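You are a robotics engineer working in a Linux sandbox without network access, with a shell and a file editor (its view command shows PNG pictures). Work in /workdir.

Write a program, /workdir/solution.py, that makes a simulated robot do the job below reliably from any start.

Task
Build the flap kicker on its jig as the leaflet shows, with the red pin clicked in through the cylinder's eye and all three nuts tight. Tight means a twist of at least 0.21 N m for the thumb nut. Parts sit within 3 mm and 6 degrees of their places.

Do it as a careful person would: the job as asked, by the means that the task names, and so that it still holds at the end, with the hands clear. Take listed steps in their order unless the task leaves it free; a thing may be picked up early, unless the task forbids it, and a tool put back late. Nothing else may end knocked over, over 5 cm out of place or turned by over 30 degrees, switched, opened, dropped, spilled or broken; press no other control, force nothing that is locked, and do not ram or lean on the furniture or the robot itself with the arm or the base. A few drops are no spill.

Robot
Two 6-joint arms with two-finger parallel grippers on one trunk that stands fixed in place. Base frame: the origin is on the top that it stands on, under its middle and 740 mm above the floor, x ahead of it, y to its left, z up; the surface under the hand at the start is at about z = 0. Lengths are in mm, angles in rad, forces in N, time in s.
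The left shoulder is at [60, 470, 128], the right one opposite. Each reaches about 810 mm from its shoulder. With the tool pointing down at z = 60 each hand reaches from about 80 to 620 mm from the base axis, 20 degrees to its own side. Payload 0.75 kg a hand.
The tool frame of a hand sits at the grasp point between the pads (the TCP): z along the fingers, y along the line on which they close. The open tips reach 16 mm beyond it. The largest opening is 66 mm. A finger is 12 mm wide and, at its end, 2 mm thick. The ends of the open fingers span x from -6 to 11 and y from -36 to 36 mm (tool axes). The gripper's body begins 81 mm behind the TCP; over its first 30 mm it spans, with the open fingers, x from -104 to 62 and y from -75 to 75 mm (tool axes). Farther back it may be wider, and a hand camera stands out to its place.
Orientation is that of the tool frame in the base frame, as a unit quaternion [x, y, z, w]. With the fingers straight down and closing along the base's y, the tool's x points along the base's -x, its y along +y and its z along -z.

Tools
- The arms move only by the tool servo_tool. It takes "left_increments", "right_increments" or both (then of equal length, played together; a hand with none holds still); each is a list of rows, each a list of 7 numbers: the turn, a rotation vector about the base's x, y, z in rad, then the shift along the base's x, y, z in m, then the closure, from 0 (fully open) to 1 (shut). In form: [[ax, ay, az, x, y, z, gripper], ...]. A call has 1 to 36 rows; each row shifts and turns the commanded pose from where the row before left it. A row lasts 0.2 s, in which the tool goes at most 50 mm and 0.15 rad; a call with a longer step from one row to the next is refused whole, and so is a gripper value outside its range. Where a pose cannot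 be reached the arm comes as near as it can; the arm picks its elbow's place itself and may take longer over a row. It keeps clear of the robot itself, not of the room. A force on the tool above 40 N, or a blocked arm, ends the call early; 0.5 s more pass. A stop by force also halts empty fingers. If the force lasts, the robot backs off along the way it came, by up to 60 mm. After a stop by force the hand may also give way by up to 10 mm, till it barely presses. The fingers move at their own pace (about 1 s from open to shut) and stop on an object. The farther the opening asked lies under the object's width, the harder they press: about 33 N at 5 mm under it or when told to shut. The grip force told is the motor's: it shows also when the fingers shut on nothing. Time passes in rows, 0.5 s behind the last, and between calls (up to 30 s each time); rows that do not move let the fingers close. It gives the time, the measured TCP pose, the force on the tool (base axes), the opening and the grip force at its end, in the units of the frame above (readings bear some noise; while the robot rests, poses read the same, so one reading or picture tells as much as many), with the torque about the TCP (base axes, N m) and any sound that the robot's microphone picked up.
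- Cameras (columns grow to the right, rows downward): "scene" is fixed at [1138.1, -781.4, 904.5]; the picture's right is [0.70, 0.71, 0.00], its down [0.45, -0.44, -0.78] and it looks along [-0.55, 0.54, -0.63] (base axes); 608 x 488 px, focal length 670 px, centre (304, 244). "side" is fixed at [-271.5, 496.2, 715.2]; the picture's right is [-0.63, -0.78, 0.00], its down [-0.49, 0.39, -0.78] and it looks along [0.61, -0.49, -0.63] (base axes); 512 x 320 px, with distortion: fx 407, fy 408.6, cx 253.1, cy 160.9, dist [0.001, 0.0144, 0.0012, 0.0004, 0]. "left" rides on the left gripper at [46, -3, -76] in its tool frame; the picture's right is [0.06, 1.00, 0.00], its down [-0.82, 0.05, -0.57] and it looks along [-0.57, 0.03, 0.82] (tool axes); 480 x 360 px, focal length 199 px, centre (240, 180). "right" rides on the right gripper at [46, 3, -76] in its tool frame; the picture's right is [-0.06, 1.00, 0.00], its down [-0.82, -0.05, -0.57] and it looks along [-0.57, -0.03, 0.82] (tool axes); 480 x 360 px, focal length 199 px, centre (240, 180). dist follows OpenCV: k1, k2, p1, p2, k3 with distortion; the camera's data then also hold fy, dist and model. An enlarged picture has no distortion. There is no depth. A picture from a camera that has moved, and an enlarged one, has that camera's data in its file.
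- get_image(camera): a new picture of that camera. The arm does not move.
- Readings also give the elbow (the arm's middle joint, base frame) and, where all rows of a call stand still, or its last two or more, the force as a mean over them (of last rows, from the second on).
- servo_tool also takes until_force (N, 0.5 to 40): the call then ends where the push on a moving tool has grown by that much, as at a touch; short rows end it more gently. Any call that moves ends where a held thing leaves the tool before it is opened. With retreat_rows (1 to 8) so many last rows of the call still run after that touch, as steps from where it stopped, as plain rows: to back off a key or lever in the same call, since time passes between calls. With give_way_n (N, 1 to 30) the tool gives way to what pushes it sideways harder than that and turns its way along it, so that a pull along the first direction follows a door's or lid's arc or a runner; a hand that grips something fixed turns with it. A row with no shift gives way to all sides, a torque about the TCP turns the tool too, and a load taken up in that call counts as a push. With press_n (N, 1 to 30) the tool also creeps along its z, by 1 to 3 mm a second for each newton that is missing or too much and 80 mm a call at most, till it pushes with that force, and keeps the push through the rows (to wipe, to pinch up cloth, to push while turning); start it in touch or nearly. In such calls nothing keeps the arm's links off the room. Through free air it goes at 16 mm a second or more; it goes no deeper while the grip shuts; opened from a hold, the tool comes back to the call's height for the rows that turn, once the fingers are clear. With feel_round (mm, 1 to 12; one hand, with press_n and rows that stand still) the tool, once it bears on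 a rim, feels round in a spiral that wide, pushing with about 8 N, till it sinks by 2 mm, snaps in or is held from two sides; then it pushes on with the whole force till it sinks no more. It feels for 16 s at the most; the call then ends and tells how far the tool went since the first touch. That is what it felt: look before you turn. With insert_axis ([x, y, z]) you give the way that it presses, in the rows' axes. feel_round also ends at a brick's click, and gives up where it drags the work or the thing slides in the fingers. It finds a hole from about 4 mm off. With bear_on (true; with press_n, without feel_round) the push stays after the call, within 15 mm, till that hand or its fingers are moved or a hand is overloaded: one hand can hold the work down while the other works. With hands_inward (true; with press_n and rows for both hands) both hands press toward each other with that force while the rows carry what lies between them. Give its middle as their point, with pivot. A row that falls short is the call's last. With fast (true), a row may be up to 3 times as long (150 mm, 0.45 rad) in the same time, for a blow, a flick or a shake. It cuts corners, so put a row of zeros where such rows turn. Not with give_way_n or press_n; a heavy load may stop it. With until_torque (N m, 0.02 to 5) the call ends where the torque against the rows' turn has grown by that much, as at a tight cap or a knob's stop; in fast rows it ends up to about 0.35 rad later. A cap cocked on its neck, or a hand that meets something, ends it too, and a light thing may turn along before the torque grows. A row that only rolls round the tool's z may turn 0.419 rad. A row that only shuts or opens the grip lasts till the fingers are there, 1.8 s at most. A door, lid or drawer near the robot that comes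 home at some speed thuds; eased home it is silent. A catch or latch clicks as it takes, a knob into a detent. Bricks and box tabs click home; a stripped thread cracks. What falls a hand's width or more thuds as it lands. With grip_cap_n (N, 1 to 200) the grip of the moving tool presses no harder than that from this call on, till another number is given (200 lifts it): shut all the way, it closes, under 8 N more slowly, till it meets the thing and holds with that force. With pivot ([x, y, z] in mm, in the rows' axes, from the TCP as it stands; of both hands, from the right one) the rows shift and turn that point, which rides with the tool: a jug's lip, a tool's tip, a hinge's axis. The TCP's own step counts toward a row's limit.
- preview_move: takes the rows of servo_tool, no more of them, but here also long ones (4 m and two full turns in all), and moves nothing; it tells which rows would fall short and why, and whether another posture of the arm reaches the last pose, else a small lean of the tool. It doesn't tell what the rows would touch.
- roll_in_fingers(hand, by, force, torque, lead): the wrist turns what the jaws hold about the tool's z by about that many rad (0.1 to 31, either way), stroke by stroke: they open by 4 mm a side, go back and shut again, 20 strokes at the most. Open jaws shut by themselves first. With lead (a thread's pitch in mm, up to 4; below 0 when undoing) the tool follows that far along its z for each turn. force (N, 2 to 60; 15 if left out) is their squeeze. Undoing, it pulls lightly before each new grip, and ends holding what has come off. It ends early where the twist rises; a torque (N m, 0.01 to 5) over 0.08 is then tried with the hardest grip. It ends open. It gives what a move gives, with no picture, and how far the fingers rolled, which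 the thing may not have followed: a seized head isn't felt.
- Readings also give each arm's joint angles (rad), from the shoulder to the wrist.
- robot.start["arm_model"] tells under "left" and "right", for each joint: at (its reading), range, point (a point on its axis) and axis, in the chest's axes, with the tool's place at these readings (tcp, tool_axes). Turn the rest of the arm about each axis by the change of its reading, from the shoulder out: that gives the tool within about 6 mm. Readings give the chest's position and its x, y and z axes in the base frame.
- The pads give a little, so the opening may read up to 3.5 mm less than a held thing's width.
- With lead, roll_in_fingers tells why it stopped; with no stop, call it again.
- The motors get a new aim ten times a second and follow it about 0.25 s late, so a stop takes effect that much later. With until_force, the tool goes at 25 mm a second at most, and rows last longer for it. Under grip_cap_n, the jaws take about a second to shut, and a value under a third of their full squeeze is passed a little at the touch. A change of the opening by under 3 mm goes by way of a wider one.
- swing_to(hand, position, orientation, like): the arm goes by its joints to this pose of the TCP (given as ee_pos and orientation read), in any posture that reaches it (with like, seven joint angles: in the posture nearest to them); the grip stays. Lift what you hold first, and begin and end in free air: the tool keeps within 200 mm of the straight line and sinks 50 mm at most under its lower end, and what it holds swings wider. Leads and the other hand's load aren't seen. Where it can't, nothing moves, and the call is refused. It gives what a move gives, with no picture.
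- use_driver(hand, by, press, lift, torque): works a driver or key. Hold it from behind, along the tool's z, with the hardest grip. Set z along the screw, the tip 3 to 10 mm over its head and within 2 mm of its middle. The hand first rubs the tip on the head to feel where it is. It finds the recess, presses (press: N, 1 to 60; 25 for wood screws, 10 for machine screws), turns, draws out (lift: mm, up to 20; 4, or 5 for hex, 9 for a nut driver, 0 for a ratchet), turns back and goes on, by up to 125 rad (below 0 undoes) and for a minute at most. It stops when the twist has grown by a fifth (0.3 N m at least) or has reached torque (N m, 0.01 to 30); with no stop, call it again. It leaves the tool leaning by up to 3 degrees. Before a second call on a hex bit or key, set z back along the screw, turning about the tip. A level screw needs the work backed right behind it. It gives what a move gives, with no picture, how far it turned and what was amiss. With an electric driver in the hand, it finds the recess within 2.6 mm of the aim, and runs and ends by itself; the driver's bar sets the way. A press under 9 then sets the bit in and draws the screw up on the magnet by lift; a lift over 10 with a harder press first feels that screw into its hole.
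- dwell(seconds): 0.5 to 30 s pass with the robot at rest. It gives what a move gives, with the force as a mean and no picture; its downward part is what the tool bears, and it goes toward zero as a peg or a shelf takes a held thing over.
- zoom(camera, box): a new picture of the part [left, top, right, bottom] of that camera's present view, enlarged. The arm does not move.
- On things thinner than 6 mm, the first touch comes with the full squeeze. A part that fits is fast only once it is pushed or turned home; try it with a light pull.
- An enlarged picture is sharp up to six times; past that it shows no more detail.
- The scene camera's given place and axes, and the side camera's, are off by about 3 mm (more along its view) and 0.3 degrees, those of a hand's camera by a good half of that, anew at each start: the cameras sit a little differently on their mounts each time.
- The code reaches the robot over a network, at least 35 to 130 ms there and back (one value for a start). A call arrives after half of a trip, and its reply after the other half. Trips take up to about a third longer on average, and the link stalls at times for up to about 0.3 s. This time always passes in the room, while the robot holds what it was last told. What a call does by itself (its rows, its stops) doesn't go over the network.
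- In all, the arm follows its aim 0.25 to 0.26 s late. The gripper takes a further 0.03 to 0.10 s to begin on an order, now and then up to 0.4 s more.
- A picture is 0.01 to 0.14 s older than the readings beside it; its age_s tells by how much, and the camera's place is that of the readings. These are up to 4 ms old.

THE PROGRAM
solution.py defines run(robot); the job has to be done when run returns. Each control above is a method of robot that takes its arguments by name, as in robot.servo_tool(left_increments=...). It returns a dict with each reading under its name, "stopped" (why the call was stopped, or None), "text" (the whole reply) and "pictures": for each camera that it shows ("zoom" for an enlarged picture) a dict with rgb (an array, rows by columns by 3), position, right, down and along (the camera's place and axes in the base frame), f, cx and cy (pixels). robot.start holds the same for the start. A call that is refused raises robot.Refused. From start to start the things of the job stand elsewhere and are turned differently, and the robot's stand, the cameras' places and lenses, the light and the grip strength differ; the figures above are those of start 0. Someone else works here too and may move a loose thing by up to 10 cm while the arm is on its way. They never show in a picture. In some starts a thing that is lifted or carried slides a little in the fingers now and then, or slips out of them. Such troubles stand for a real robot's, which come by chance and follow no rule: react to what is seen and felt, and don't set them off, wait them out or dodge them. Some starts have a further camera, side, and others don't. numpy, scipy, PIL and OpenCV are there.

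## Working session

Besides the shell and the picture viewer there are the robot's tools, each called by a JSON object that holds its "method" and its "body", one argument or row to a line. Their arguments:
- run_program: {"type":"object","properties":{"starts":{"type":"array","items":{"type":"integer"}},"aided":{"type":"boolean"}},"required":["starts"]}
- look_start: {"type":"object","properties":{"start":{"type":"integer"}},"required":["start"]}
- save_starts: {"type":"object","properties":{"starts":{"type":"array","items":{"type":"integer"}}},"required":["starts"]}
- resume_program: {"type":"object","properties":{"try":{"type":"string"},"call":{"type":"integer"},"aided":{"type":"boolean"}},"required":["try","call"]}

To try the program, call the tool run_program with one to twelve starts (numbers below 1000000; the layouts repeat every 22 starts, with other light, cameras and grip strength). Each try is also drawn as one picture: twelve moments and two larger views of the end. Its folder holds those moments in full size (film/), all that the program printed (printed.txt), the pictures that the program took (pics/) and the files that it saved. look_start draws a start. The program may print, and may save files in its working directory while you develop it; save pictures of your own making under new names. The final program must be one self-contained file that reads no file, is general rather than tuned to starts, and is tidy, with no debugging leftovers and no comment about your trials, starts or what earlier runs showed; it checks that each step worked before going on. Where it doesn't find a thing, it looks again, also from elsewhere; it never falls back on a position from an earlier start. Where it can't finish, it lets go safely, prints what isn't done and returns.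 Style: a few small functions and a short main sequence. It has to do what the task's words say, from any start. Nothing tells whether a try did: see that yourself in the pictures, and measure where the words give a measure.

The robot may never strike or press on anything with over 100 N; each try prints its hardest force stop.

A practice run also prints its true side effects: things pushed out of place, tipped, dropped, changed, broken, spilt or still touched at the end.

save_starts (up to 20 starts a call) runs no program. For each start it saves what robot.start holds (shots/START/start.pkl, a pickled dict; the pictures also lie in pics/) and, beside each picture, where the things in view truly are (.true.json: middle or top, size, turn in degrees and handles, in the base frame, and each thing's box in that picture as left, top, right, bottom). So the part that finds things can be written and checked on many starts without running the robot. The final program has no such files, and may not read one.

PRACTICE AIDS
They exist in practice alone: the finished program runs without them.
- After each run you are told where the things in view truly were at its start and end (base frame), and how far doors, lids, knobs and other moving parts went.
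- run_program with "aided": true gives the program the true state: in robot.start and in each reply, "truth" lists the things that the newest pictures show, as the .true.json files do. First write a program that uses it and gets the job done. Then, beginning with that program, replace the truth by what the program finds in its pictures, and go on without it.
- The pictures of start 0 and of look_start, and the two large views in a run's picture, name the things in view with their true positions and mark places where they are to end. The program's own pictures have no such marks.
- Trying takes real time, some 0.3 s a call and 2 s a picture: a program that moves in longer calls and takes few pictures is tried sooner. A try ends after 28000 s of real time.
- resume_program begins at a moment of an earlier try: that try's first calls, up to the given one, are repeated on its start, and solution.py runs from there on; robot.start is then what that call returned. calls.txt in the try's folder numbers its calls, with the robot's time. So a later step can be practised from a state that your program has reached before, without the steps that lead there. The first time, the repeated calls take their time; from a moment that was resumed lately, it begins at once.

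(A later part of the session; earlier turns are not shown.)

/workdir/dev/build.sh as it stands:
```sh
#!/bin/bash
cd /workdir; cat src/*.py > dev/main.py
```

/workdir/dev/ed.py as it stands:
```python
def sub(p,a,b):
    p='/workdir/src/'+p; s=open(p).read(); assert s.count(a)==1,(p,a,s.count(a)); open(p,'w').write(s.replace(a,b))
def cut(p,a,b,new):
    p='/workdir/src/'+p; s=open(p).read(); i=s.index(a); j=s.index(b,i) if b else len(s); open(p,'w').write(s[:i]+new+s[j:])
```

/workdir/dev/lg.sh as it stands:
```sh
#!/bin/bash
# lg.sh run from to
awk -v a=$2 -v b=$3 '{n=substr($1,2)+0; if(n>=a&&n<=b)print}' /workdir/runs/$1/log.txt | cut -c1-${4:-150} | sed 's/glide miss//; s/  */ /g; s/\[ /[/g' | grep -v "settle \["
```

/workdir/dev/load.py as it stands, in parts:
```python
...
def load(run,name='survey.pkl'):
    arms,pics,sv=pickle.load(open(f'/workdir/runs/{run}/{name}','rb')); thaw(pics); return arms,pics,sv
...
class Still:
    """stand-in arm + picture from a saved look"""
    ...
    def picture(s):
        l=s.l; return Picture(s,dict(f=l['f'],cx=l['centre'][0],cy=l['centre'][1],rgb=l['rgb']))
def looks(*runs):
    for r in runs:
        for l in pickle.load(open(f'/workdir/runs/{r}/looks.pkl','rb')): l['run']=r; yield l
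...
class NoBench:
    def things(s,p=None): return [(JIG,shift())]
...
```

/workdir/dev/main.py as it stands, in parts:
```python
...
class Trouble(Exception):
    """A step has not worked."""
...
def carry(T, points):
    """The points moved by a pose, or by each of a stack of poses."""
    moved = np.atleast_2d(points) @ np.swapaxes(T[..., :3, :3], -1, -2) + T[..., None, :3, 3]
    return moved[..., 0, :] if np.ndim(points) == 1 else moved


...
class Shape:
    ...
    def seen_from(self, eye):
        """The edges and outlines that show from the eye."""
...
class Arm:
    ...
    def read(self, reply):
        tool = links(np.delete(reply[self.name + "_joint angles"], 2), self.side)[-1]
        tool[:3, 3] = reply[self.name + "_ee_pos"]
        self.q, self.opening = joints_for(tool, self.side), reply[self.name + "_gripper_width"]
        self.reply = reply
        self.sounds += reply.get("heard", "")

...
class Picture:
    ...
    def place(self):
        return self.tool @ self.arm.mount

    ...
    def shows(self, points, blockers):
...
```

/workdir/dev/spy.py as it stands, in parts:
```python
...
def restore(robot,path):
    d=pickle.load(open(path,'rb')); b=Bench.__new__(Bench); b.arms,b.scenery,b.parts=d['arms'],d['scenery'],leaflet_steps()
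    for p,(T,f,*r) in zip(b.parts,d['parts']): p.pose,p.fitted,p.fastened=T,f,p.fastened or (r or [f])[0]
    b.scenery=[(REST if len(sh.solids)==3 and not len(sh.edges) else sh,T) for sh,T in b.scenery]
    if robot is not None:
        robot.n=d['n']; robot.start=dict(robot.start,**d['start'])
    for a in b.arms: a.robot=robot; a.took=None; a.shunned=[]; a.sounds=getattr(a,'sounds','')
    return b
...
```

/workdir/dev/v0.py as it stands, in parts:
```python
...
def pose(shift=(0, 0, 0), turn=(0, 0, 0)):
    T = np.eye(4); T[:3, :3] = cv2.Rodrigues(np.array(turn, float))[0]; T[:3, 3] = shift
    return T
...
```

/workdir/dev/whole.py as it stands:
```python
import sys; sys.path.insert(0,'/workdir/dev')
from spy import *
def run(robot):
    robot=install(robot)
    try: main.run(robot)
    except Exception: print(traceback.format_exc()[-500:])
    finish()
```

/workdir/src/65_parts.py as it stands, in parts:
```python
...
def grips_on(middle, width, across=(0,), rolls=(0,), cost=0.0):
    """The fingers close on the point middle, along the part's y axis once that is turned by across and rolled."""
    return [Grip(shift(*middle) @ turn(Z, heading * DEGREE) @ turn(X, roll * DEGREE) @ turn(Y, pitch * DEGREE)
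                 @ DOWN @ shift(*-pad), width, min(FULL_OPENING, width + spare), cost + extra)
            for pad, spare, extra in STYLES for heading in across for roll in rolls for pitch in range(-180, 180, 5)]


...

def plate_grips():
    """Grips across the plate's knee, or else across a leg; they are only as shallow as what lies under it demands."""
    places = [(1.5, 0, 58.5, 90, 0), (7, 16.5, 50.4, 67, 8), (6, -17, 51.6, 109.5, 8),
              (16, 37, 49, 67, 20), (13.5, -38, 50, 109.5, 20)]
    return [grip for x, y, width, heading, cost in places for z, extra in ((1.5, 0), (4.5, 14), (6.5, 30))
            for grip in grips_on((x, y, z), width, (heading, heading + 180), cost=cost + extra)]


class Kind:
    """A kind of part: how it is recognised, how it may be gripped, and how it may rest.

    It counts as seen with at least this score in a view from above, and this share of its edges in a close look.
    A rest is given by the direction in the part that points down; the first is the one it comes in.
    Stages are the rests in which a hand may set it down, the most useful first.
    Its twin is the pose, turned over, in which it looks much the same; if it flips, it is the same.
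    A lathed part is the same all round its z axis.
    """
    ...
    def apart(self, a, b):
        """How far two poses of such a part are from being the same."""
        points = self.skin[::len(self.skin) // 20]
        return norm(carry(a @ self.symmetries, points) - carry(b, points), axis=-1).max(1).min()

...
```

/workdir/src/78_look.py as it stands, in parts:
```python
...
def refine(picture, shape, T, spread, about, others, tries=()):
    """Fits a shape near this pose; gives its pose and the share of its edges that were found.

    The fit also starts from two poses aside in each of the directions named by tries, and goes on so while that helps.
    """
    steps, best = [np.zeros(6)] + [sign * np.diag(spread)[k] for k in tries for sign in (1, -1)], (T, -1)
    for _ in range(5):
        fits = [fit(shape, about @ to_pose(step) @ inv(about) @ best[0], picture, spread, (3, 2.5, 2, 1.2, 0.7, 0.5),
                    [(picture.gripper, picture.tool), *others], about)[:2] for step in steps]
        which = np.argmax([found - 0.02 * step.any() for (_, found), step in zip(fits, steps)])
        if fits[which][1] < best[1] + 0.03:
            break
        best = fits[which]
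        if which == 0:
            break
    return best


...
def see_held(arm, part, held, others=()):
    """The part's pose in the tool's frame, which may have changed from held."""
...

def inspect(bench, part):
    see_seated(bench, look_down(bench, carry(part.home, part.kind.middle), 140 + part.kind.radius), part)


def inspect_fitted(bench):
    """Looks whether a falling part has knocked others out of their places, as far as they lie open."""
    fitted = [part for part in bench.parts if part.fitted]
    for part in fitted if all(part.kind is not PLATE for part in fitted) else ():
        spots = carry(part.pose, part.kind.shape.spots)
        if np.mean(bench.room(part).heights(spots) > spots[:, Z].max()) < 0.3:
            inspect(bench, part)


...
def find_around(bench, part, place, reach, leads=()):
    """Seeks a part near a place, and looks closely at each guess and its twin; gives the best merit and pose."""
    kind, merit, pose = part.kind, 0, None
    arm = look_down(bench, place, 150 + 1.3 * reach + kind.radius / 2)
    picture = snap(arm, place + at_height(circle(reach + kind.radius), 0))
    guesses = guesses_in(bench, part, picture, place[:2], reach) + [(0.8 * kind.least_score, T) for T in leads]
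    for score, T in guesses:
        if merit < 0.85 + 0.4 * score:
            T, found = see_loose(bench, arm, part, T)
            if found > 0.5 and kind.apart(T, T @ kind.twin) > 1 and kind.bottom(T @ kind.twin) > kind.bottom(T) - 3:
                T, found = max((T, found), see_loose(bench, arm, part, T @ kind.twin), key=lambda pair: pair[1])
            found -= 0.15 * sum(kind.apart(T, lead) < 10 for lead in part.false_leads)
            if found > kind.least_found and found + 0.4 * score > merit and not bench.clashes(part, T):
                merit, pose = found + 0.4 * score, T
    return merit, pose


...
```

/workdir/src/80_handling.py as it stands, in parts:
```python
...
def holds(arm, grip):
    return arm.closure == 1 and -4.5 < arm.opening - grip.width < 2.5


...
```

```bash
cd /workdir; dev/lg.sh 039_start16 921 1062 160 | grep -v "see_loose found 0.[0-5]" | grep -v "genexpr\|grip" | sed 's/array(//g; s/)//g; s/\. / /g; s/\.\]/]/g; s/\.,/,/g; s/ t[0-9]*\]/]/' | cut -c1-110 | head -70; for s in 108 106 11 16; do echo == $s; grep "MOVE top\|TROUBLE" runs/039_start$s/log.txt | grep -v "not in the fingers" | sed 's/ t[0-9]*\]/]/' | cut -c1-100; done
```

```text
[921] DROP 9 0.56 [195 133 121]
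[922] reply {'heard': 'thud'}
[926] see_held found 0.37 rot [-0 -1.45 0 ] xyz [-0.42 0.02 0.33]
[926] see_held found 0.62 rot [0.04 0.46 -0.14] xyz [-8.7 0.12 -0.04]
[927] see_assembly found 0.73 rot [0.12 -0.03 -0.13] xyz [0.86 0.25 -0.37]
[928] approach [-1.5 -1 1 ] z 112.3 F [3 -14 1]
[929] approach [-0.1 -0.4 2.8] z 109.1 F [3 -11 1]
[930] approach [0.5 0 0.9] z 102.7 F [-0 -1 3]
[931] lower [0.4 0.8 2 ] z 95.3 F [1 -4 9]
[932] lower [0.5 0.8 8 ] z 95.3 F [-1 3 13]
[933] lower [0.4 0.8 4.5] z 95.3 F [-4 10 6]
[934] WIGGLE [0.1 0.8 4.5]
[935] insert [-0.4 0.8 -4.9] z 113.4 F [1 -1 -3]
[936] see_held found 0.70 rot [0.01 -1.53 -0.03] xyz [-0.03 0.07 0.62]
[937] see_assembly found 0.66 rot [0.06 -0.05 -0.1 ] xyz [0.58 0.15 -0.18]
[938] approach [0.9 0.3 -1.9] z 110.2 F [-4 12 -3]
[939] approach [0.1 0 -0.4] z 106.7 F [-0 -2 2]
[940] approach [-0.3 -0.1 1 ] z 103.6 F [4 -9 1]
[941] lower [-0.3 0.1 1.2] z 95.3 F [1 -4 8]
[942] lower [-0.2 0.1 7.2] z 95.3 F [0 -1 11]
[943] lower [-0.3 0.1 4.5] z 95.3 F [-4 11 2]
[944] WIGGLE [-1.6 0.2 4.6]
[945] insert [-1.5 0.3 -2.3] z 116.8 F [-0 -1 -3]
[946] see_held found 0.57 rot [-0.01 -3.86 0 ] xyz [0.19 0 -0.57]
[946] see_held found 0.67 rot [0.03 1.93 -0.03] xyz [-2.66 0.01 6.01]
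[947] see_assembly found 0.66 rot [0.05 -0 -0.09] xyz [0.44 0.21 -0.37]
[948] approach [0.3 0.2 0.1] z 111.5 F [-5 13 -3]
[949] approach [0.5 -0.4 1.5] z 107.9 F [0 -1 2]
[950] approach [0.6 -0.4 0.9] z 102.8 F [0 -1 3]
[951] lower [0.6 0.3 2.2] z 95.6 F [4 -14 3]
[952] lower [0.7 0.4 8 ] z 95.4 F [-2 9 8]
[953] lower [0.7 0.3 4.6] z 95.5 F [1 -3 11]
[954] WIGGLE [0.8 0 4.7]
[955] insert [0.2 1 -3.9] z 114.5 F [-2 12 -3]
[956] see_held found 0.52 rot [0 1.04 -0.02] xyz [-0.16 0.05 1.12]
[956] see_held found 0.77 rot [-0.31 9.58 -0.27] xyz [-5.49 0.25 11.6 ]
[957] see_assembly found 0.69 rot [0.05 -0.04 -0.04] xyz [0.73 -0.06 -0.19]
[958] approach [-1 0.8 -2.2] z 118.6 F [2 -12 0]
[959] approach [0.3 -0.4 2.7] z 118.5 F [3 -8 0]
[960] approach [-0.6 -0.4 0.3] z 111.6 F [-0 -1 4]
[961] lower [-0.3 -0.1 0.5] z 103.3 F [1 -1 2]
[962] lower [-0.5 -0.9 0.1] z 96.9 F [1 -1 3]
[964] release [-0.3 -0.6 -1.5] z 142.8 F [2 -10 0]
[966] SEATED False None
[967] TRUE [([-19, 462, 8], 43.0, 0, ([189, 138, 9], 114.0, 0, ([26, 79, 80], 106.0, 0]
[971] SEATED False None
[973] guesses [1.15, 1.14, 1.13, 1.06, 1.05, 1.03, 1.02, 1.01, 1.01, 1.01]
[983] FIND None
[985] guesses [1.13, 1.1, 1.08, 1.07, 1.07, 1.07, 1.06, 1.06, 1.05, 1.05]
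[987] see_loose found 1.00 rot [1.98 5.78 -0.33] xyz [-11.05 7.21 2.97]
[988] see_loose found 1.00 rot [0 0 -0.04] xyz [0.15 -0.04 -0 ]
[988] FIND (1.44, [24, 37, 47], [-0.99, -0 , -0.11]
[990] guesses [0.74, 0.73, 0.7]
[994] see_loose found 0.91 rot [-0 -0 1.1] xyz [-0.76 -3.15 0 ]
[995] see_loose found 0.72 rot [-0 -0 -1.16] xyz [-0.56 -4.27 0 ]
[995] FIND (1.23, [23, 33, 47], [-0.99, -0 , -0.11]
[995] SEEN [33 29 45] rot [16.76 95.04 -15.43] xyz [23.1 33.27 46.65]
[995] TROUBLE no hand can bring the nut to its place
[995] PRINT no hand can bring the nut to its place; looking again
[999] TRUE [([-19, 462, 8], 43.0, 0, ([189, 138, 9], 114.0, 0, ([26, 79, 80], 106.0, 0]
[1001] SEATED False None
[1003] guesses [1.15, 1.14, 1.13, 1.12, 1.08, 1.06, 1.06, 1.06, 1.06, 1.05]
[1004] see_loose found 0.63 rot [-0 0 -0] xyz [-0.67 0.27 0.07]
[1004] see_loose found 0.86 rot [-9.03 1.29 0.1 ] xyz [-0.16 -1.08 -0.98]
[1005] see_loose found 0.72 rot [-0 0 -0.17] xyz [-2.91 -1.15 -0.08]
[1005] FIND (1.32, [163, -39, 26], [0.02, -0.16, -0.99]
[1007] guesses [1.02, 1.01, 1.0, 0.99, 0.98, 0.97, 0.94, 0.94, 0.93, 0.92]
[1020] see_loose found 0.91 rot [0 0 -0] xyz [-11.12 1.84 0.03]
[1021] see_loose found 0.91 rot [0.01 -0 0 ] xyz [-0.48 -1.3 0.07]
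[1021] FIND (1.23, [152, -37, 26], [0.02, -0.16, -0.99]
== 108
[243] TROUBLE the flap finger is not where it was
[516] MOVE top plate left w 58.5 tilt 25 25 [ 32. 223.  18.] [ 0.  0. 56.] True
[590] TROUBLE the top plate is not to be found
[648] TROUBLE the top plate is not to be found
[670] MOVE top plate right w 58.5 tilt 14 5 [ 8. 38. 49.] [ 0.  0. 56.] True
[724] TROUBLE no hand can bring the pin to its place
[851] TROUBLE the nut has slid too far in the fingers
[938] TROUBLE the nut has slid too far in the fingers
== 106
[230] TROUBLE the roller does not go in
[512] TROUBLE the cylinder is not to be found
[745] MOVE top plate right w 58.5 tilt 20 20 [ 48. 230.  18.] [ 0.  0. 56.] True
[825] MOVE top plate right w 58.5 tilt 13 0 [16. 20. 67.] [ 0.  0. 56.] True
[893] TROUBLE no hand can bring the pin to its place
[968] TROUBLE the pin is not where it was
[1039] TROUBLE the nut has slid too far in the fingers
[1112] TROUBLE no hand can bring the nut to its place
== 11
[444] MOVE top plate left w 58.5 tilt 5 5 [ 79. 236.  18.] [ 0.  0. 56.] True
[508] MOVE top plate left w 58.5 tilt 10 10 [117. 113.  11.] [ 0.  0. 56.] True
[833] TROUBLE no hand can bring the nut to its place
== 16
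[239] TROUBLE the flap finger is not where it was
[420] TROUBLE the cylinder is not to be found
[649] MOVE top plate left w 58.5 tilt 10 10 [ 89. 204.  18.] [ 0.  0. 56.] True
[714] MOVE top plate right w 58.5 tilt 5 5 [124. 113.  11.] [ 0.  0. 56.] True
[995] TROUBLE no hand can bring the nut to its place
[1021] TROUBLE no hand can bring the nut to its place
[1062] TROUBLE no hand can bring the nut to its place
[1099] TROUBLE no hand can bring the nut to its place
```

```bash
cd /workdir; python - <<'E'
exec(open('/workdir/dev/ed.py').read())
cut('65_parts.py','def plate_grips():','class Kind:','''def plate_grips():
    """Grips across the plate's knee or just beside it; they are only as shallow as what lies under it demands."""
    places = [(1.5, 0, 58.5, 90, 0), (7, 16.5, 50.4, 67, 12), (6, -17, 51.6, 109.5, 12)]
    return [grip for x, y, width, heading, cost in places for z, extra in ((1.5, 0), (4.5, 14), (6.5, 30))
            for grip in grips_on((x, y, z), width, (heading, heading + 180), cost=cost + extra)]


''')
sub('78_look.py','''            inspect(bench, part)


def guesses_in(''','''            inspect(bench, part)
            if part.pose is not None and part.kind.apart(part.pose, part.home) < 10:
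                part.pose, part.fitted = part.home, True


def exposure(bench, part, pose, picture):
    """The share of a part's edges that nothing else would hide at this pose."""
    edges = part.kind.shape.seen_from(carry(inv(pose), picture.place[:3, 3]))
    return picture.shows(carry(pose, edges[:, :3]), bench.things(part)).mean()


def guesses_in(''')
sub('78_look.py','''            found -= 0.15 * sum(''','''            found *= min(1, 0.4 + exposure(bench, part, T, picture))
            found -= 0.15 * sum(''')
sub('80_handling.py','''    for _ in range(5):
        held = see_held(arm, part, held)
''','''    for _ in range(5):
        if not holds(arm, move.grip):
            raise Trouble(f"the {kind.name} slipped out")
        held = see_held(arm, part, held)
''')
E
dev/build.sh; export OMP_NUM_THREADS=1; python dev/t_pl3.py
cat > dev/t_expo.py <<'E'
exec(open('/workdir/dev/load.py').read())
import spy,glob
for run,lo,hi in (('039_start16',985,1130),):
    b=spy.restore(None,f'/workdir/runs/{run}/ck9.pkl'); p=b.parts[9]; s=''
    for l in looks(run):
        if l['who']=='find': pic=Still(l).picture()
        if l['who']=='see_loose' and lo<l['n']<hi and l['out'][1]>0.72:
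            T=l['out'][0]; s+=f"{T[:3,3].round().astype(int)} {l['out'][1]:.2f}>{l['out'][1]*min(1,.4+exposure(b,p,T,pic)):.2f} "
    print(s)
E
python dev/t_expo.py; grep -h "grip 0 ->" runs/037*/log.txt | awk '{print $6}' | sort -n | uniq -c | awk '{printf "%s ",$2}'
```

```text
start11 | r 10000 | l 25  => left w58.5 tilt 20 final True [ 0.  0. 56.]
start108 | r 1005 ((0.6), ([35., 14., 47.]), 14)| l 10002  => FAIL
start16 | r 17 | l 16  => right w58.5 tilt 12 final True [ 0.  0. 56.]
start71 | r 14 | l 12  => left w50.4 tilt 19 final True [ 0.  0. 56.]
start74 | r 3 | l 3  => right w58.5 tilt 18 final True [ 0.  0. 56.]
start69 | r 13 | l 6  => left w51.6 tilt 6 final True [ 0.  0. 56.]
start0 | r 10002 | l 8  => left w58.5 tilt 22 final True [ 0.  0. 56.]
start106 | r 21 | l 17  => left w50.4 tilt 37 final True [ 0.  0. 56.]
[24 37 47] 1.00>0.81 [40 30 45] 1.00>0.72 [23 33 47] 0.91>0.44 [163 -39  26] 0.86>0.52 [160 -43  10] 0.72>0.54 [152 -37  26] 0.91>0.56 [151 -41  10] 0.91>0.67 [163 -39  27] 0.89>0.52 [159 -42  10] 0.73>0.52 [ 19 121  16] 1.00>0.40 [ 57 126  25] 1.00>0.41 [36 97 29] 1.00>0.59 [ 26 103  26] 1.00>0.40 [ -2 -68  43] 1.00>0.79 [161 -40  11] 0.74>0.64 [159 -41  13] 0.74>0.61 [169 -44  14] 0.80>0.68 [168 -35  16] 0.74>0.56 [169 -44  16] 0.75>0.63 [141 -47  27] 0.93>0.79 [150 -41  42] 0.82>0.55 
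0.0 0.1 0.2 0.3 6.9 7.0 7.1 7.3 16.1 16.2 16.3 16.5 16.6 17.2 17.4 17.5 17.7 17.8 17.9 24.7 24.8 24.9 27.0 27.1 27.2 27.3 27.4 27.5 27.6 27.7 27.8 27.9 28.0 28.1 28.2 28.3 28.4 28.5 32.4 33.1 33.4 34.4 34.6 34.8 34.9 57.7 57.8 58.0 58.6 59.0 
```

```bash
cd /workdir; sed -i 's/found \*= min(1, 0.4 + exposure(bench, part, T, picture))/found *= min(1, 1.4 * exposure(bench, part, T, picture))/' src/78_look.py; dev/build.sh; cp dev/whole.py solution.py; python -c "import solution"; mkdir -p dev/old/src_040; cp src/*.py dev/old/src_040/
```

```text
(no output)
```

{"method": "run_program", "body": {
  "starts": [53,55,57,58,59,61,63,65,66,67,68,70]
}}

```text
start 53: the program ran to its end; ended at 937 s after 581 calls; force stops 0; side effects: none; picture: runs/040_start53/film.png
truly, at the start (base frame, mm): spacer sleeve middle [502.0, -48.0, 13.0], turned -97.0 degrees; spacer sleeve middle [206.0, -203.0, 13.0], turned 16.0 degrees; pivot bush middle [135.0, -92.0, 20.0], turned -148.0 degrees; flap finger middle [467.0, -156.0, 13.0], turned 9.0 degrees; nose roller middle [127.0, -297.0, 12.0], turned 70.0 degrees; air cylinder middle [284.0, -334.0, 18.0], turned -4.0 degrees; cheek plate middle [364.0, 189.0, 22.0], turned 5.0 degrees; lock pin middle [458.0, 364.0, 7.0], turned 96.0 degrees; thumb nut middle [379.0, 375.0, 9.0], turned -26.0 degrees; thumb nut middle [324.0, 359.0, 9.0], turned -62.0 degrees; thumb nut middle [71.0, 205.0, 9.0], turned -51.0 degrees; plywood rest middle [363.0, 192.0, 9.0], turned -85.0 degrees; pin block middle [250.0, 335.0, 17.0], turned -90.0 degrees; leaflet middle [668.0, -73.0, 133.0], turned -87.0 degrees
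truly, at the end (base frame, mm): spacer sleeve middle [287.0, 26.0, 43.0], turned -82.0 degrees; spacer sleeve middle [266.0, -78.0, 43.0], turned 61.0 degrees; pivot bush middle [307.0, 72.0, 43.0], turned -133.0 degrees; flap finger middle [255.0, -135.0, 43.0], turned -70.0 degrees; nose roller middle [300.0, -176.0, 42.0], turned 40.0 degrees; air cylinder middle [337.0, -57.0, 47.0], turned -28.0 degrees; cheek plate middle [282.0, -50.0, 60.0], turned -90.0 degrees; lock pin middle [268.0, -20.0, 49.0], turned 166.0 degrees; thumb nut middle [265.0, -78.0, 72.0], turned -137.0 degrees; thumb nut middle [287.0, 26.0, 72.0], turned -173.0 degrees; thumb nut middle [300.0, -176.0, 72.0], turned 14.0 degrees; pin block middle [250.0, 335.0, 17.0], turned -90.0 degrees; plywood rest middle [363.0, 192.0, 9.0], turned -85.0 degrees
The flap kicker is built.
calls 581 t 936.6

start 55: the program ran to its end; ended at 896 s after 557 calls; force stops 0; side effects: none; picture: runs/040_start55/film.png
truly, at the start (base frame, mm): spacer sleeve middle [323.0, -182.0, 13.0], turned -21.0 degrees; spacer sleeve middle [301.0, -238.0, 13.0], turned -108.0 degrees; pivot bush middle [374.0, -283.0, 20.0], turned 17.0 degrees; flap finger middle [456.0, -15.0, 13.0], turned 3.0 degrees; nose roller middle [127.0, -118.0, 12.0], turned 6.0 degrees; air cylinder middle [190.0, -87.0, 18.0], turned 96.0 degrees; cheek plate middle [335.0, 312.0, 22.0], turned 0.0 degrees; lock pin middle [87.0, 199.0, 7.0], turned -2.0 degrees; thumb nut middle [214.0, 87.0, 9.0], turned 140.0 degrees; thumb nut middle [429.0, 410.0, 9.0], turned -66.0 degrees; thumb nut middle [487.0, 172.0, 9.0], turned -19.0 degrees; plywood rest middle [335.0, 315.0, 9.0], turned -90.0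 degrees; leaflet middle [652.0, 72.0, 133.0], turned -90.0 degrees; pin block middle [250.0, 435.0, 17.0], turned -90.0 degrees
truly, at the end (base frame, mm): spacer sleeve middle [288.0, 126.0, 43.0], turned -36.0 degrees; spacer sleeve middle [266.0, 22.0, 43.0], turned -77.0 degrees; pivot bush middle [308.0, 172.0, 43.0], turned -29.0 degrees; flap finger middle [256.0, -35.0, 43.0], turned -70.0 degrees; nose roller middle [301.0, -76.0, 42.0], turned 36.0 degrees; air cylinder middle [337.0, 43.0, 47.0], turned -28.0 degrees; cheek plate middle [282.0, 50.0, 60.0], turned -90.0 degrees; lock pin middle [268.0, 80.0, 49.0], turned 132.0 degrees; thumb nut middle [287.0, 126.0, 72.0], turned -145.0 degrees; thumb nut middle [265.0, 22.0, 72.0], turned -67.0 degrees; thumb nut middle [300.0, -76.0, 72.0], turned -104.0 degrees; pin block middle [250.0, 435.0, 17.0], turned -90.0 degrees; plywood rest middle [335.0, 315.0, 9.0], turned -90.0 degrees
The flap kicker is built.
calls 557 t 896.1

start 57: the program ran to its end; ended at 969 s after 581 calls; force stops 0; side effects: none; picture: runs/040_start57/film.png
truly, at the start (base frame, mm): spacer sleeve middle [304.0, -267.0, 13.0], turned -173.0 degrees; spacer sleeve middle [355.0, -234.0, 13.0], turned -3.0 degrees; pivot bush middle [165.0, -274.0, 20.0], turned 88.0 degrees; flap finger middle [480.0, -30.0, 13.0], turned 61.0 degrees; nose roller middle [92.0, -84.0, 12.0], turned -130.0 degrees; air cylinder middle [468.0, -195.0, 18.0], turned 106.0 degrees; cheek plate middle [283.0, 205.0, 22.0], turned -5.0 degrees; lock pin middle [197.0, 83.0, 7.0], turned -17.0 degrees; thumb nut middle [621.0, 219.0, 9.0], turned 10.0 degrees; thumb nut middle [457.0, 329.0, 9.0], turned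 -152.0 degrees; thumb nut middle [463.0, 55.0, 9.0], turned 81.0 degrees; plywood rest middle [283.0, 208.0, 9.0], turned -95.0 degrees; pin block middle [250.0, 335.0, 17.0], turned -90.0 degrees; leaflet middle [649.0, -81.0, 133.0], turned -93.0 degrees
truly, at the end (base frame, mm): spacer sleeve middle [287.0, 27.0, 43.0], turned -173.0 degrees; spacer sleeve middle [265.0, -78.0, 43.0], turned -33.0 degrees; pivot bush middle [308.0, 72.0, 43.0], turned 73.0 degrees; flap finger middle [256.0, -135.0, 43.0], turned -71.0 degrees; nose roller middle [300.0, -176.0, 42.0], turned -71.0 degrees; air cylinder middle [336.0, -56.0, 47.0], turned -28.0 degrees; cheek plate middle [282.0, -50.0, 60.0], turned -90.0 degrees; lock pin middle [268.0, -20.0, 49.0], turned 70.0 degrees; thumb nut middle [300.0, -176.0, 72.0], turned 13.0 degrees; thumb nut middle [265.0, -78.0, 72.0], turned 93.0 degrees; thumb nut middle [287.0, 26.0, 72.0], turned 3.0 degrees; pin block middle [250.0, 335.0, 17.0], turned -90.0 degrees; plywood rest middle [283.0, 208.0, 9.0], turned -95.0 degrees
The flap kicker is built.
calls 581 t 969.2

start 58: the program ran to its end; ended at 1060 s after 642 calls; force stops 0; side effects: none; picture: runs/040_start58/film.png
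truly, at the start (base frame, mm): spacer sleeve middle [115.0, -248.0, 13.0], turned 157.0 degrees; spacer sleeve middle [416.0, -367.0, 13.0], turned -174.0 degrees; pivot bush middle [490.0, -356.0, 20.0], turned 87.0 degrees; flap finger middle [473.0, -15.0, 13.0], turned 6.0 degrees; nose roller middle [50.0, -119.0, 12.0], turned -133.0 degrees; air cylinder middle [247.0, -467.0, 18.0], turned -107.0 degrees; cheek plate middle [352.0, 189.0, 22.0], turned 1.0 degrees; lock pin middle [159.0, 314.0, 7.0], turned -79.0 degrees; thumb nut middle [383.0, 315.0, 9.0], turned -30.0 degrees; thumb nut middle [104.0, 213.0, 9.0], turned 13.0 degrees; thumb nut middle [368.0, 366.0, 9.0], turned -87.0 degrees; plywood rest middle [352.0, 192.0, 9.0], turned -89.0 degrees; pin block middle [250.0, 335.0, 17.0], turned -90.0 degrees; leaflet middle [637.0, 65.0, 133.0], turned -88.0 degrees
truly, at the end (base frame, mm): spacer sleeve middle [265.0, -78.0, 43.0], turned 141.0 degrees; pivot bush middle [307.0, 72.0, 43.0], turned 133.0 degrees; flap finger middle [256.0, -136.0, 43.0], turned -71.0 degrees; nose roller middle [301.0, -175.0, 42.0], turned -163.0 degrees; air cylinder middle [337.0, -56.0, 47.0], turned -28.0 degrees; cheek plate middle [282.0, -50.0, 60.0], turned -90.0 degrees; lock pin middle [268.0, -20.0, 49.0], turned -34.0 degrees; thumb nut middle [300.0, -176.0, 72.0], turned 38.0 degrees; thumb nut middle [265.0, -78.0, 72.0], turned -1.0 degrees; thumb nut middle [287.0, 26.0, 72.0], turned -96.0 degrees; pin block middle [250.0, 335.0, 17.0], turned -90.0 degrees; plywood rest middle [352.0, 192.0, 9.0], turned -89.0 degrees
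the sleeve is not where it was; looking again
the right arm was stopped: stopped in row 11 (right hand): the held thing left the tool; the commanded pose is now the measured one; looking again
The flap kicker is built.
calls 642 t 1060.4

start 59: the program ran to its end; ended at 942 s after 555 calls; force stops 0; side effects: none; picture: runs/040_start59/film.png
truly, at the start (base frame, mm): spacer sleeve middle [207.0, -160.0, 13.0], turned -170.0 degrees; spacer sleeve middle [190.0, -394.0, 13.0], turned 78.0 degrees; pivot bush middle [260.0, -335.0, 20.0], turned -110.0 degrees; flap finger middle [470.0, -346.0, 13.0], turned 64.0 degrees; nose roller middle [75.0, -212.0, 12.0], turned -101.0 degrees; air cylinder middle [385.0, -397.0, 18.0], turned -97.0 degrees; cheek plate middle [395.0, 191.0, 22.0], turned 2.0 degrees; lock pin middle [80.0, 142.0, 7.0], turned -101.0 degrees; thumb nut middle [351.0, 328.0, 9.0], turned 34.0 degrees; thumb nut middle [479.0, 72.0, 9.0], turned -163.0 degrees; thumb nut middle [121.0, 32.0, 9.0], turned -79.0 degrees; plywood rest middle [395.0, 194.0, 9.0], turned -88.0 degrees; pin block middle [250.0, 335.0, 17.0], turned -90.0 degrees; leaflet middle [671.0, -38.0, 133.0], turned -88.0 degrees
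truly, at the end (base frame, mm): spacer sleeve middle [265.0, -78.0, 43.0], turned -110.0 degrees; spacer sleeve middle [287.0, 26.0, 43.0], turned -148.0 degrees; pivot bush middle [307.0, 72.0, 43.0], turned -95.0 degrees; flap finger middle [256.0, -136.0, 43.0], turned -70.0 degrees; nose roller middle [300.0, -175.0, 42.0], turned -130.0 degrees; air cylinder middle [337.0, -56.0, 47.0], turned -28.0 degrees; cheek plate middle [282.0, -50.0, 60.0], turned -90.0 degrees; lock pin middle [268.0, -20.0, 49.0], turned 34.0 degrees; thumb nut middle [300.0, -176.0, 72.0], turned 132.0 degrees; thumb nut middle [287.0, 26.0, 72.0], turned 108.0 degrees; thumb nut middle [265.0, -78.0, 72.0], turned -79.0 degrees; pin block middle [250.0, 335.0, 17.0], turned -90.0 degrees; plywood rest middle [395.0, 194.0, 9.0], turned -88.0 degrees
The flap kicker is built.
calls 555 t 942.4

start 61: the program ran to its end; ended at 937 s after 599 calls; force stops 0; side effects: none; picture: runs/040_start61/film.png
truly, at the start (base frame, mm): spacer sleeve middle [210.0, -31.0, 13.0], turned -18.0 degrees; spacer sleeve middle [251.0, -465.0, 13.0], turned 90.0 degrees; pivot bush middle [306.0, -364.0, 20.0], turned 149.0 degrees; flap finger middle [162.0, -252.0, 13.0], turned 4.0 degrees; nose roller middle [530.0, -266.0, 12.0], turned 147.0 degrees; air cylinder middle [436.0, -377.0, 18.0], turned -156.0 degrees; cheek plate middle [341.0, 186.0, 22.0], turned 3.0 degrees; lock pin middle [330.0, 317.0, 7.0], turned 177.0 degrees; thumb nut middle [597.0, 198.0, 9.0], turned 21.0 degrees; thumb nut middle [139.0, 25.0, 9.0], turned -64.0 degrees; thumb nut middle [510.0, 319.0, 9.0], turned 13.0 degrees; plywood rest middle [341.0, 189.0, 9.0], turned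 -87.0 degrees; pin block middle [250.0, 335.0, 17.0], turned -90.0 degrees; leaflet middle [687.0, -62.0, 133.0], turned -90.0 degrees
truly, at the end (base frame, mm): spacer sleeve middle [287.0, 27.0, 43.0], turned 43.0 degrees; spacer sleeve middle [265.0, -78.0, 43.0], turned 151.0 degrees; pivot bush middle [308.0, 72.0, 43.0], turned -166.0 degrees; flap finger middle [256.0, -135.0, 43.0], turned -70.0 degrees; nose roller middle [301.0, -176.0, 42.0], turned 132.0 degrees; air cylinder middle [337.0, -57.0, 47.0], turned -28.0 degrees; cheek plate middle [282.0, -50.0, 60.0], turned -90.0 degrees; lock pin middle [268.0, -20.0, 49.0], turned 57.0 degrees; thumb nut middle [287.0, 26.0, 72.0], turned 7.0 degrees; thumb nut middle [300.0, -176.0, 72.0], turned -87.0 degrees; thumb nut middle [265.0, -78.0, 72.0], turned -77.0 degrees; pin block middle [250.0, 335.0, 17.0], turned -90.0 degrees; plywood rest middle [341.0, 189.0, 9.0], turned -87.0 degrees
the nut is not where it was; looking again
The flap kicker is built.
calls 599 t 937.2

start 63: the program ran to its end; ended at 990 s after 588 calls; force stops 0; side effects: none; picture: runs/040_start63/film.png
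truly, at the start (base frame, mm): spacer sleeve middle [451.0, -295.0, 13.0], turned 115.0 degrees; spacer sleeve middle [262.0, -328.0, 13.0], turned -12.0 degrees; pivot bush middle [358.0, -187.0, 20.0], turned 73.0 degrees; flap finger middle [456.0, -118.0, 13.0], turned 0.0 degrees; nose roller middle [493.0, -223.0, 12.0], turned -97.0 degrees; air cylinder middle [210.0, -269.0, 18.0], turned 88.0 degrees; cheek plate middle [308.0, 332.0, 22.0], turned -1.0 degrees; lock pin middle [126.0, 102.0, 7.0], turned 138.0 degrees; thumb nut middle [83.0, 182.0, 9.0], turned 100.0 degrees; thumb nut middle [480.0, 58.0, 9.0], turned -52.0 degrees; thumb nut middle [428.0, 236.0, 9.0], turned -22.0 degrees; plywood rest middle [308.0, 335.0, 9.0], turned -91.0 degrees; leaflet middle [656.0, 15.0, 133.0], turned -88.0 degrees; pin block middle [250.0, 435.0, 17.0], turned -90.0 degrees
truly, at the end (base frame, mm): spacer sleeve middle [288.0, 126.0, 43.0], turned 130.0 degrees; spacer sleeve middle [265.0, 22.0, 43.0], turned 63.0 degrees; pivot bush middle [308.0, 172.0, 43.0], turned 28.0 degrees; flap finger middle [256.0, -35.0, 43.0], turned -71.0 degrees; nose roller middle [300.0, -76.0, 42.0], turned -97.0 degrees; air cylinder middle [337.0, 43.0, 47.0], turned -28.0 degrees; cheek plate middle [282.0, 50.0, 60.0], turned -90.0 degrees; lock pin middle [268.0, 80.0, 49.0], turned 106.0 degrees; thumb nut middle [300.0, -76.0, 72.0], turned 65.0 degrees; thumb nut middle [287.0, 126.0, 72.0], turned -78.0 degrees; thumb nut middle [265.0, 22.0, 72.0], turned -172.0 degrees; pin block middle [250.0, 435.0, 17.0], turned -90.0 degrees; plywood rest middle [308.0, 335.0, 9.0], turned -91.0 degrees
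the cylinder slipped out; looking again
The flap kicker is built.
calls 588 t 990.0

start 65: the program ran to its end; ended at 1001 s after 608 calls; force stops 0; side effects: none; picture: runs/040_start65/film.png
truly, at the start (base frame, mm): spacer sleeve middle [118.0, -109.0, 13.0], turned 73.0 degrees; spacer sleeve middle [259.0, -453.0, 13.0], turned 65.0 degrees; pivot bush middle [331.0, -353.0, 20.0], turned -12.0 degrees; flap finger middle [535.0, -409.0, 13.0], turned -13.0 degrees; nose roller middle [370.0, -505.0, 12.0], turned -94.0 degrees; air cylinder middle [452.0, -113.0, 18.0], turned -93.0 degrees; cheek plate middle [327.0, 190.0, 22.0], turned 2.0 degrees; lock pin middle [113.0, 74.0, 7.0], turned 108.0 degrees; thumb nut middle [462.0, 91.0, 9.0], turned 14.0 degrees; thumb nut middle [53.0, 322.0, 9.0], turned 92.0 degrees; thumb nut middle [335.0, 319.0, 9.0], turned -165.0 degrees; plywood rest middle [326.0, 193.0, 9.0], turned -88.0 degrees; pin block middle [250.0, 335.0, 17.0], turned -90.0 degrees; leaflet middle [666.0, -13.0, 133.0], turned -93.0 degrees
truly, at the end (base frame, mm): spacer sleeve middle [288.0, 26.0, 43.0], turned 58.0 degrees; spacer sleeve middle [265.0, -78.0, 43.0], turned 126.0 degrees; pivot bush middle [308.0, 72.0, 43.0], turned 35.0 degrees; flap finger middle [256.0, -135.0, 43.0], turned -70.0 degrees; nose roller middle [301.0, -176.0, 42.0], turned -134.0 degrees; air cylinder middle [337.0, -57.0, 47.0], turned -28.0 degrees; cheek plate middle [282.0, -50.0, 60.0], turned -90.0 degrees; lock pin middle [268.0, -20.0, 49.0], turned -55.0 degrees; thumb nut middle [287.0, 26.0, 72.0], turned -70.0 degrees; thumb nut middle [300.0, -176.0, 72.0], turned -67.0 degrees; thumb nut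 middle [265.0, -78.0, 72.0], turned 105.0 degrees; pin block middle [250.0, 335.0, 17.0], turned -90.0 degrees; plywood rest middle [326.0, 193.0, 9.0], turned -88.0 degrees
the roller is not where it was; looking again
the cylinder slipped out; looking again
The flap kicker is built.
calls 608 t 1001.3

start 66: the program ran to its end; ended at 984 s after 600 calls; force stops 0; side effects: none; picture: runs/040_start66/film.png
truly, at the start (base frame, mm): spacer sleeve middle [448.0, -145.0, 13.0], turned 173.0 degrees; spacer sleeve middle [135.0, -118.0, 13.0], turned -51.0 degrees; pivot bush middle [495.0, -140.0, 20.0], turned 172.0 degrees; flap finger middle [128.0, -6.0, 13.0], turned -96.0 degrees; nose roller middle [146.0, -204.0, 12.0], turned 41.0 degrees; air cylinder middle [514.0, -401.0, 18.0], turned 169.0 degrees; cheek plate middle [291.0, 195.0, 22.0], turned 4.0 degrees; lock pin middle [502.0, 240.0, 7.0], turned -80.0 degrees; thumb nut middle [511.0, 24.0, 9.0], turned 174.0 degrees; thumb nut middle [398.0, 325.0, 9.0], turned -69.0 degrees; thumb nut middle [315.0, 300.0, 9.0], turned -60.0 degrees; plywood rest middle [290.0, 198.0, 9.0], turned -86.0 degrees; pin block middle [250.0, 335.0, 17.0], turned -90.0 degrees; leaflet middle [681.0, -7.0, 133.0], turned -89.0 degrees
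truly, at the end (base frame, mm): spacer sleeve middle [265.0, -78.0, 43.0], turned -124.0 degrees; spacer sleeve middle [288.0, 27.0, 43.0], turned -67.0 degrees; pivot bush middle [308.0, 72.0, 43.0], turned -143.0 degrees; flap finger middle [256.0, -135.0, 43.0], turned -70.0 degrees; nose roller middle [301.0, -176.0, 42.0], turned 11.0 degrees; air cylinder middle [337.0, -56.0, 47.0], turned -28.0 degrees; cheek plate middle [282.0, -50.0, 60.0], turned -90.0 degrees; lock pin middle [268.0, -20.0, 49.0], turned 110.0 degrees; thumb nut middle [287.0, 26.0, 72.0], turned 134.0 degrees; thumb nut middle [300.0, -176.0, 72.0], turned 19.0 degrees; thumb nut middle [265.0, -78.0, 72.0], turned -128.0 degrees; pin block middle [250.0, 335.0, 17.0], turned -90.0 degrees; plywood rest middle [291.0, 198.0, 9.0], turned -86.0 degrees
the flap finger is not where it was; looking again
The flap kicker is built.
calls 600 t 983.7

start 67: the program ran to its end; ended at 907 s after 579 calls; force stops 0; side effects: none; picture: runs/040_start67/film.png
truly, at the start (base frame, mm): spacer sleeve middle [237.0, -519.0, 13.0], turned -155.0 degrees; spacer sleeve middle [277.0, -392.0, 13.0], turned -18.0 degrees; pivot bush middle [101.0, -145.0, 20.0], turned -73.0 degrees; flap finger middle [416.0, -138.0, 13.0], turned -3.0 degrees; nose roller middle [162.0, -242.0, 12.0], turned -23.0 degrees; air cylinder middle [379.0, -374.0, 18.0], turned 67.0 degrees; cheek plate middle [307.0, 147.0, 22.0], turned -13.0 degrees; lock pin middle [419.0, 314.0, 7.0], turned 158.0 degrees; thumb nut middle [527.0, 226.0, 9.0], turned -133.0 degrees; thumb nut middle [123.0, -14.0, 9.0], turned 49.0 degrees; thumb nut middle [9.0, 292.0, 9.0], turned 20.0 degrees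; plywood rest middle [307.0, 150.0, 9.0], turned -103.0 degrees; leaflet middle [604.0, -31.0, 133.0], turned -88.0 degrees; pin block middle [200.0, 285.0, 17.0], turned -90.0 degrees
truly, at the end (base frame, mm): spacer sleeve middle [238.0, -24.0, 43.0], turned -70.0 degrees; spacer sleeve middle [215.0, -128.0, 43.0], turned 26.0 degrees; pivot bush middle [257.0, 22.0, 43.0], turned -88.0 degrees; flap finger middle [205.0, -185.0, 43.0], turned -71.0 degrees; nose roller middle [250.0, -226.0, 42.0], turned 22.0 degrees; air cylinder middle [287.0, -106.0, 47.0], turned -28.0 degrees; cheek plate middle [232.0, -100.0, 60.0], turned -90.0 degrees; lock pin middle [218.0, -70.0, 49.0], turned -27.0 degrees; thumb nut middle [237.0, -24.0, 72.0], turned -149.0 degrees; thumb nut middle [215.0, -128.0, 72.0], turned -64.0 degrees; thumb nut middle [250.0, -226.0, 72.0], turned 120.0 degrees; pin block middle [200.0, 285.0, 17.0], turned -90.0 degrees; plywood rest middle [307.0, 150.0, 9.0], turned -103.0 degrees
The flap kicker is built.
calls 579 t 907.3

start 68: the program ran to its end; ended at 893 s after 558 calls; force stops 0; side effects: none; picture: runs/040_start68/film.png
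truly, at the start (base frame, mm): spacer sleeve middle [382.0, -291.0, 13.0], turned 121.0 degrees; spacer sleeve middle [196.0, -478.0, 13.0], turned -4.0 degrees; pivot bush middle [450.0, -157.0, 20.0], turned 83.0 degrees; flap finger middle [194.0, -257.0, 13.0], turned -8.0 degrees; nose roller middle [210.0, -104.0, 12.0], turned 32.0 degrees; air cylinder middle [367.0, -416.0, 18.0], turned -111.0 degrees; cheek plate middle [276.0, 221.0, 22.0], turned 2.0 degrees; lock pin middle [310.0, 414.0, 7.0], turned 3.0 degrees; thumb nut middle [85.0, 70.0, 9.0], turned 142.0 degrees; thumb nut middle [497.0, 384.0, 9.0], turned -30.0 degrees; thumb nut middle [524.0, 295.0, 9.0], turned -15.0 degrees; plywood rest middle [276.0, 224.0, 9.0], turned -88.0 degrees; pin block middle [250.0, 335.0, 17.0], turned -90.0 degrees; leaflet middle [629.0, 7.0, 133.0], turned -87.0 degrees
truly, at the end (base frame, mm): spacer sleeve middle [265.0, -78.0, 43.0], turned 106.0 degrees; spacer sleeve middle [288.0, 26.0, 43.0], turned -49.0 degrees; pivot bush middle [307.0, 72.0, 43.0], turned 143.0 degrees; flap finger middle [255.0, -136.0, 43.0], turned -70.0 degrees; nose roller middle [300.0, -176.0, 42.0], turned 78.0 degrees; air cylinder middle [336.0, -56.0, 47.0], turned -28.0 degrees; cheek plate middle [282.0, -50.0, 60.0], turned -90.0 degrees; lock pin middle [268.0, -20.0, 49.0], turned -50.0 degrees; thumb nut middle [287.0, 26.0, 72.0], turned 71.0 degrees; thumb nut middle [300.0, -176.0, 72.0], turned 3.0 degrees; thumb nut middle [265.0, -78.0, 72.0], turned -137.0 degrees; pin block middle [250.0, 335.0, 17.0], turned -90.0 degrees; plywood rest middle [276.0, 224.0, 9.0], turned -88.0 degrees
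The flap kicker is built.
calls 558 t 893.0

start 70: the program ran to its end; ended at 900 s after 568 calls; force stops 0; side effects: none; picture: runs/040_start70/film.png
truly, at the start (base frame, mm): spacer sleeve middle [430.0, -441.0, 13.0], turned -133.0 degrees; spacer sleeve middle [396.0, -258.0, 13.0], turned -129.0 degrees; pivot bush middle [140.0, -4.0, 20.0], turned 66.0 degrees; flap finger middle [264.0, -270.0, 13.0], turned -93.0 degrees; nose roller middle [176.0, -213.0, 12.0], turned -48.0 degrees; air cylinder middle [445.0, -216.0, 18.0], turned -91.0 degrees; cheek plate middle [341.0, 225.0, 22.0], turned -5.0 degrees; lock pin middle [543.0, 267.0, 7.0], turned 15.0 degrees; thumb nut middle [431.0, 457.0, 9.0], turned 51.0 degrees; thumb nut middle [447.0, 38.0, 9.0], turned -45.0 degrees; thumb nut middle [148.0, 204.0, 9.0], turned 85.0 degrees; plywood rest middle [341.0, 228.0, 9.0], turned -95.0 degrees; pin block middle [250.0, 335.0, 17.0], turned -90.0 degrees; leaflet middle [608.0, -151.0, 133.0], turned -84.0 degrees
truly, at the end (base frame, mm): spacer sleeve middle [288.0, 26.0, 43.0], turned -74.0 degrees; spacer sleeve middle [265.0, -78.0, 43.0], turned -69.0 degrees; pivot bush middle [307.0, 72.0, 43.0], turned 36.0 degrees; flap finger middle [255.0, -135.0, 43.0], turned -71.0 degrees; nose roller middle [301.0, -176.0, 42.0], turned -18.0 degrees; air cylinder middle [337.0, -57.0, 47.0], turned -28.0 degrees; cheek plate middle [283.0, -50.0, 60.0], turned -90.0 degrees; lock pin middle [268.0, -20.0, 49.0], turned 77.0 degrees; thumb nut middle [300.0, -176.0, 72.0], turned 147.0 degrees; thumb nut middle [287.0, 26.0, 72.0], turned -143.0 degrees; thumb nut middle [265.0, -78.0, 72.0], turned 41.0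 degrees; pin block middle [250.0, 335.0, 17.0], turned -90.0 degrees; plywood rest middle [341.0, 228.0, 9.0], turned -95.0 degrees
The flap kicker is built.
calls 568 t 899.9
```

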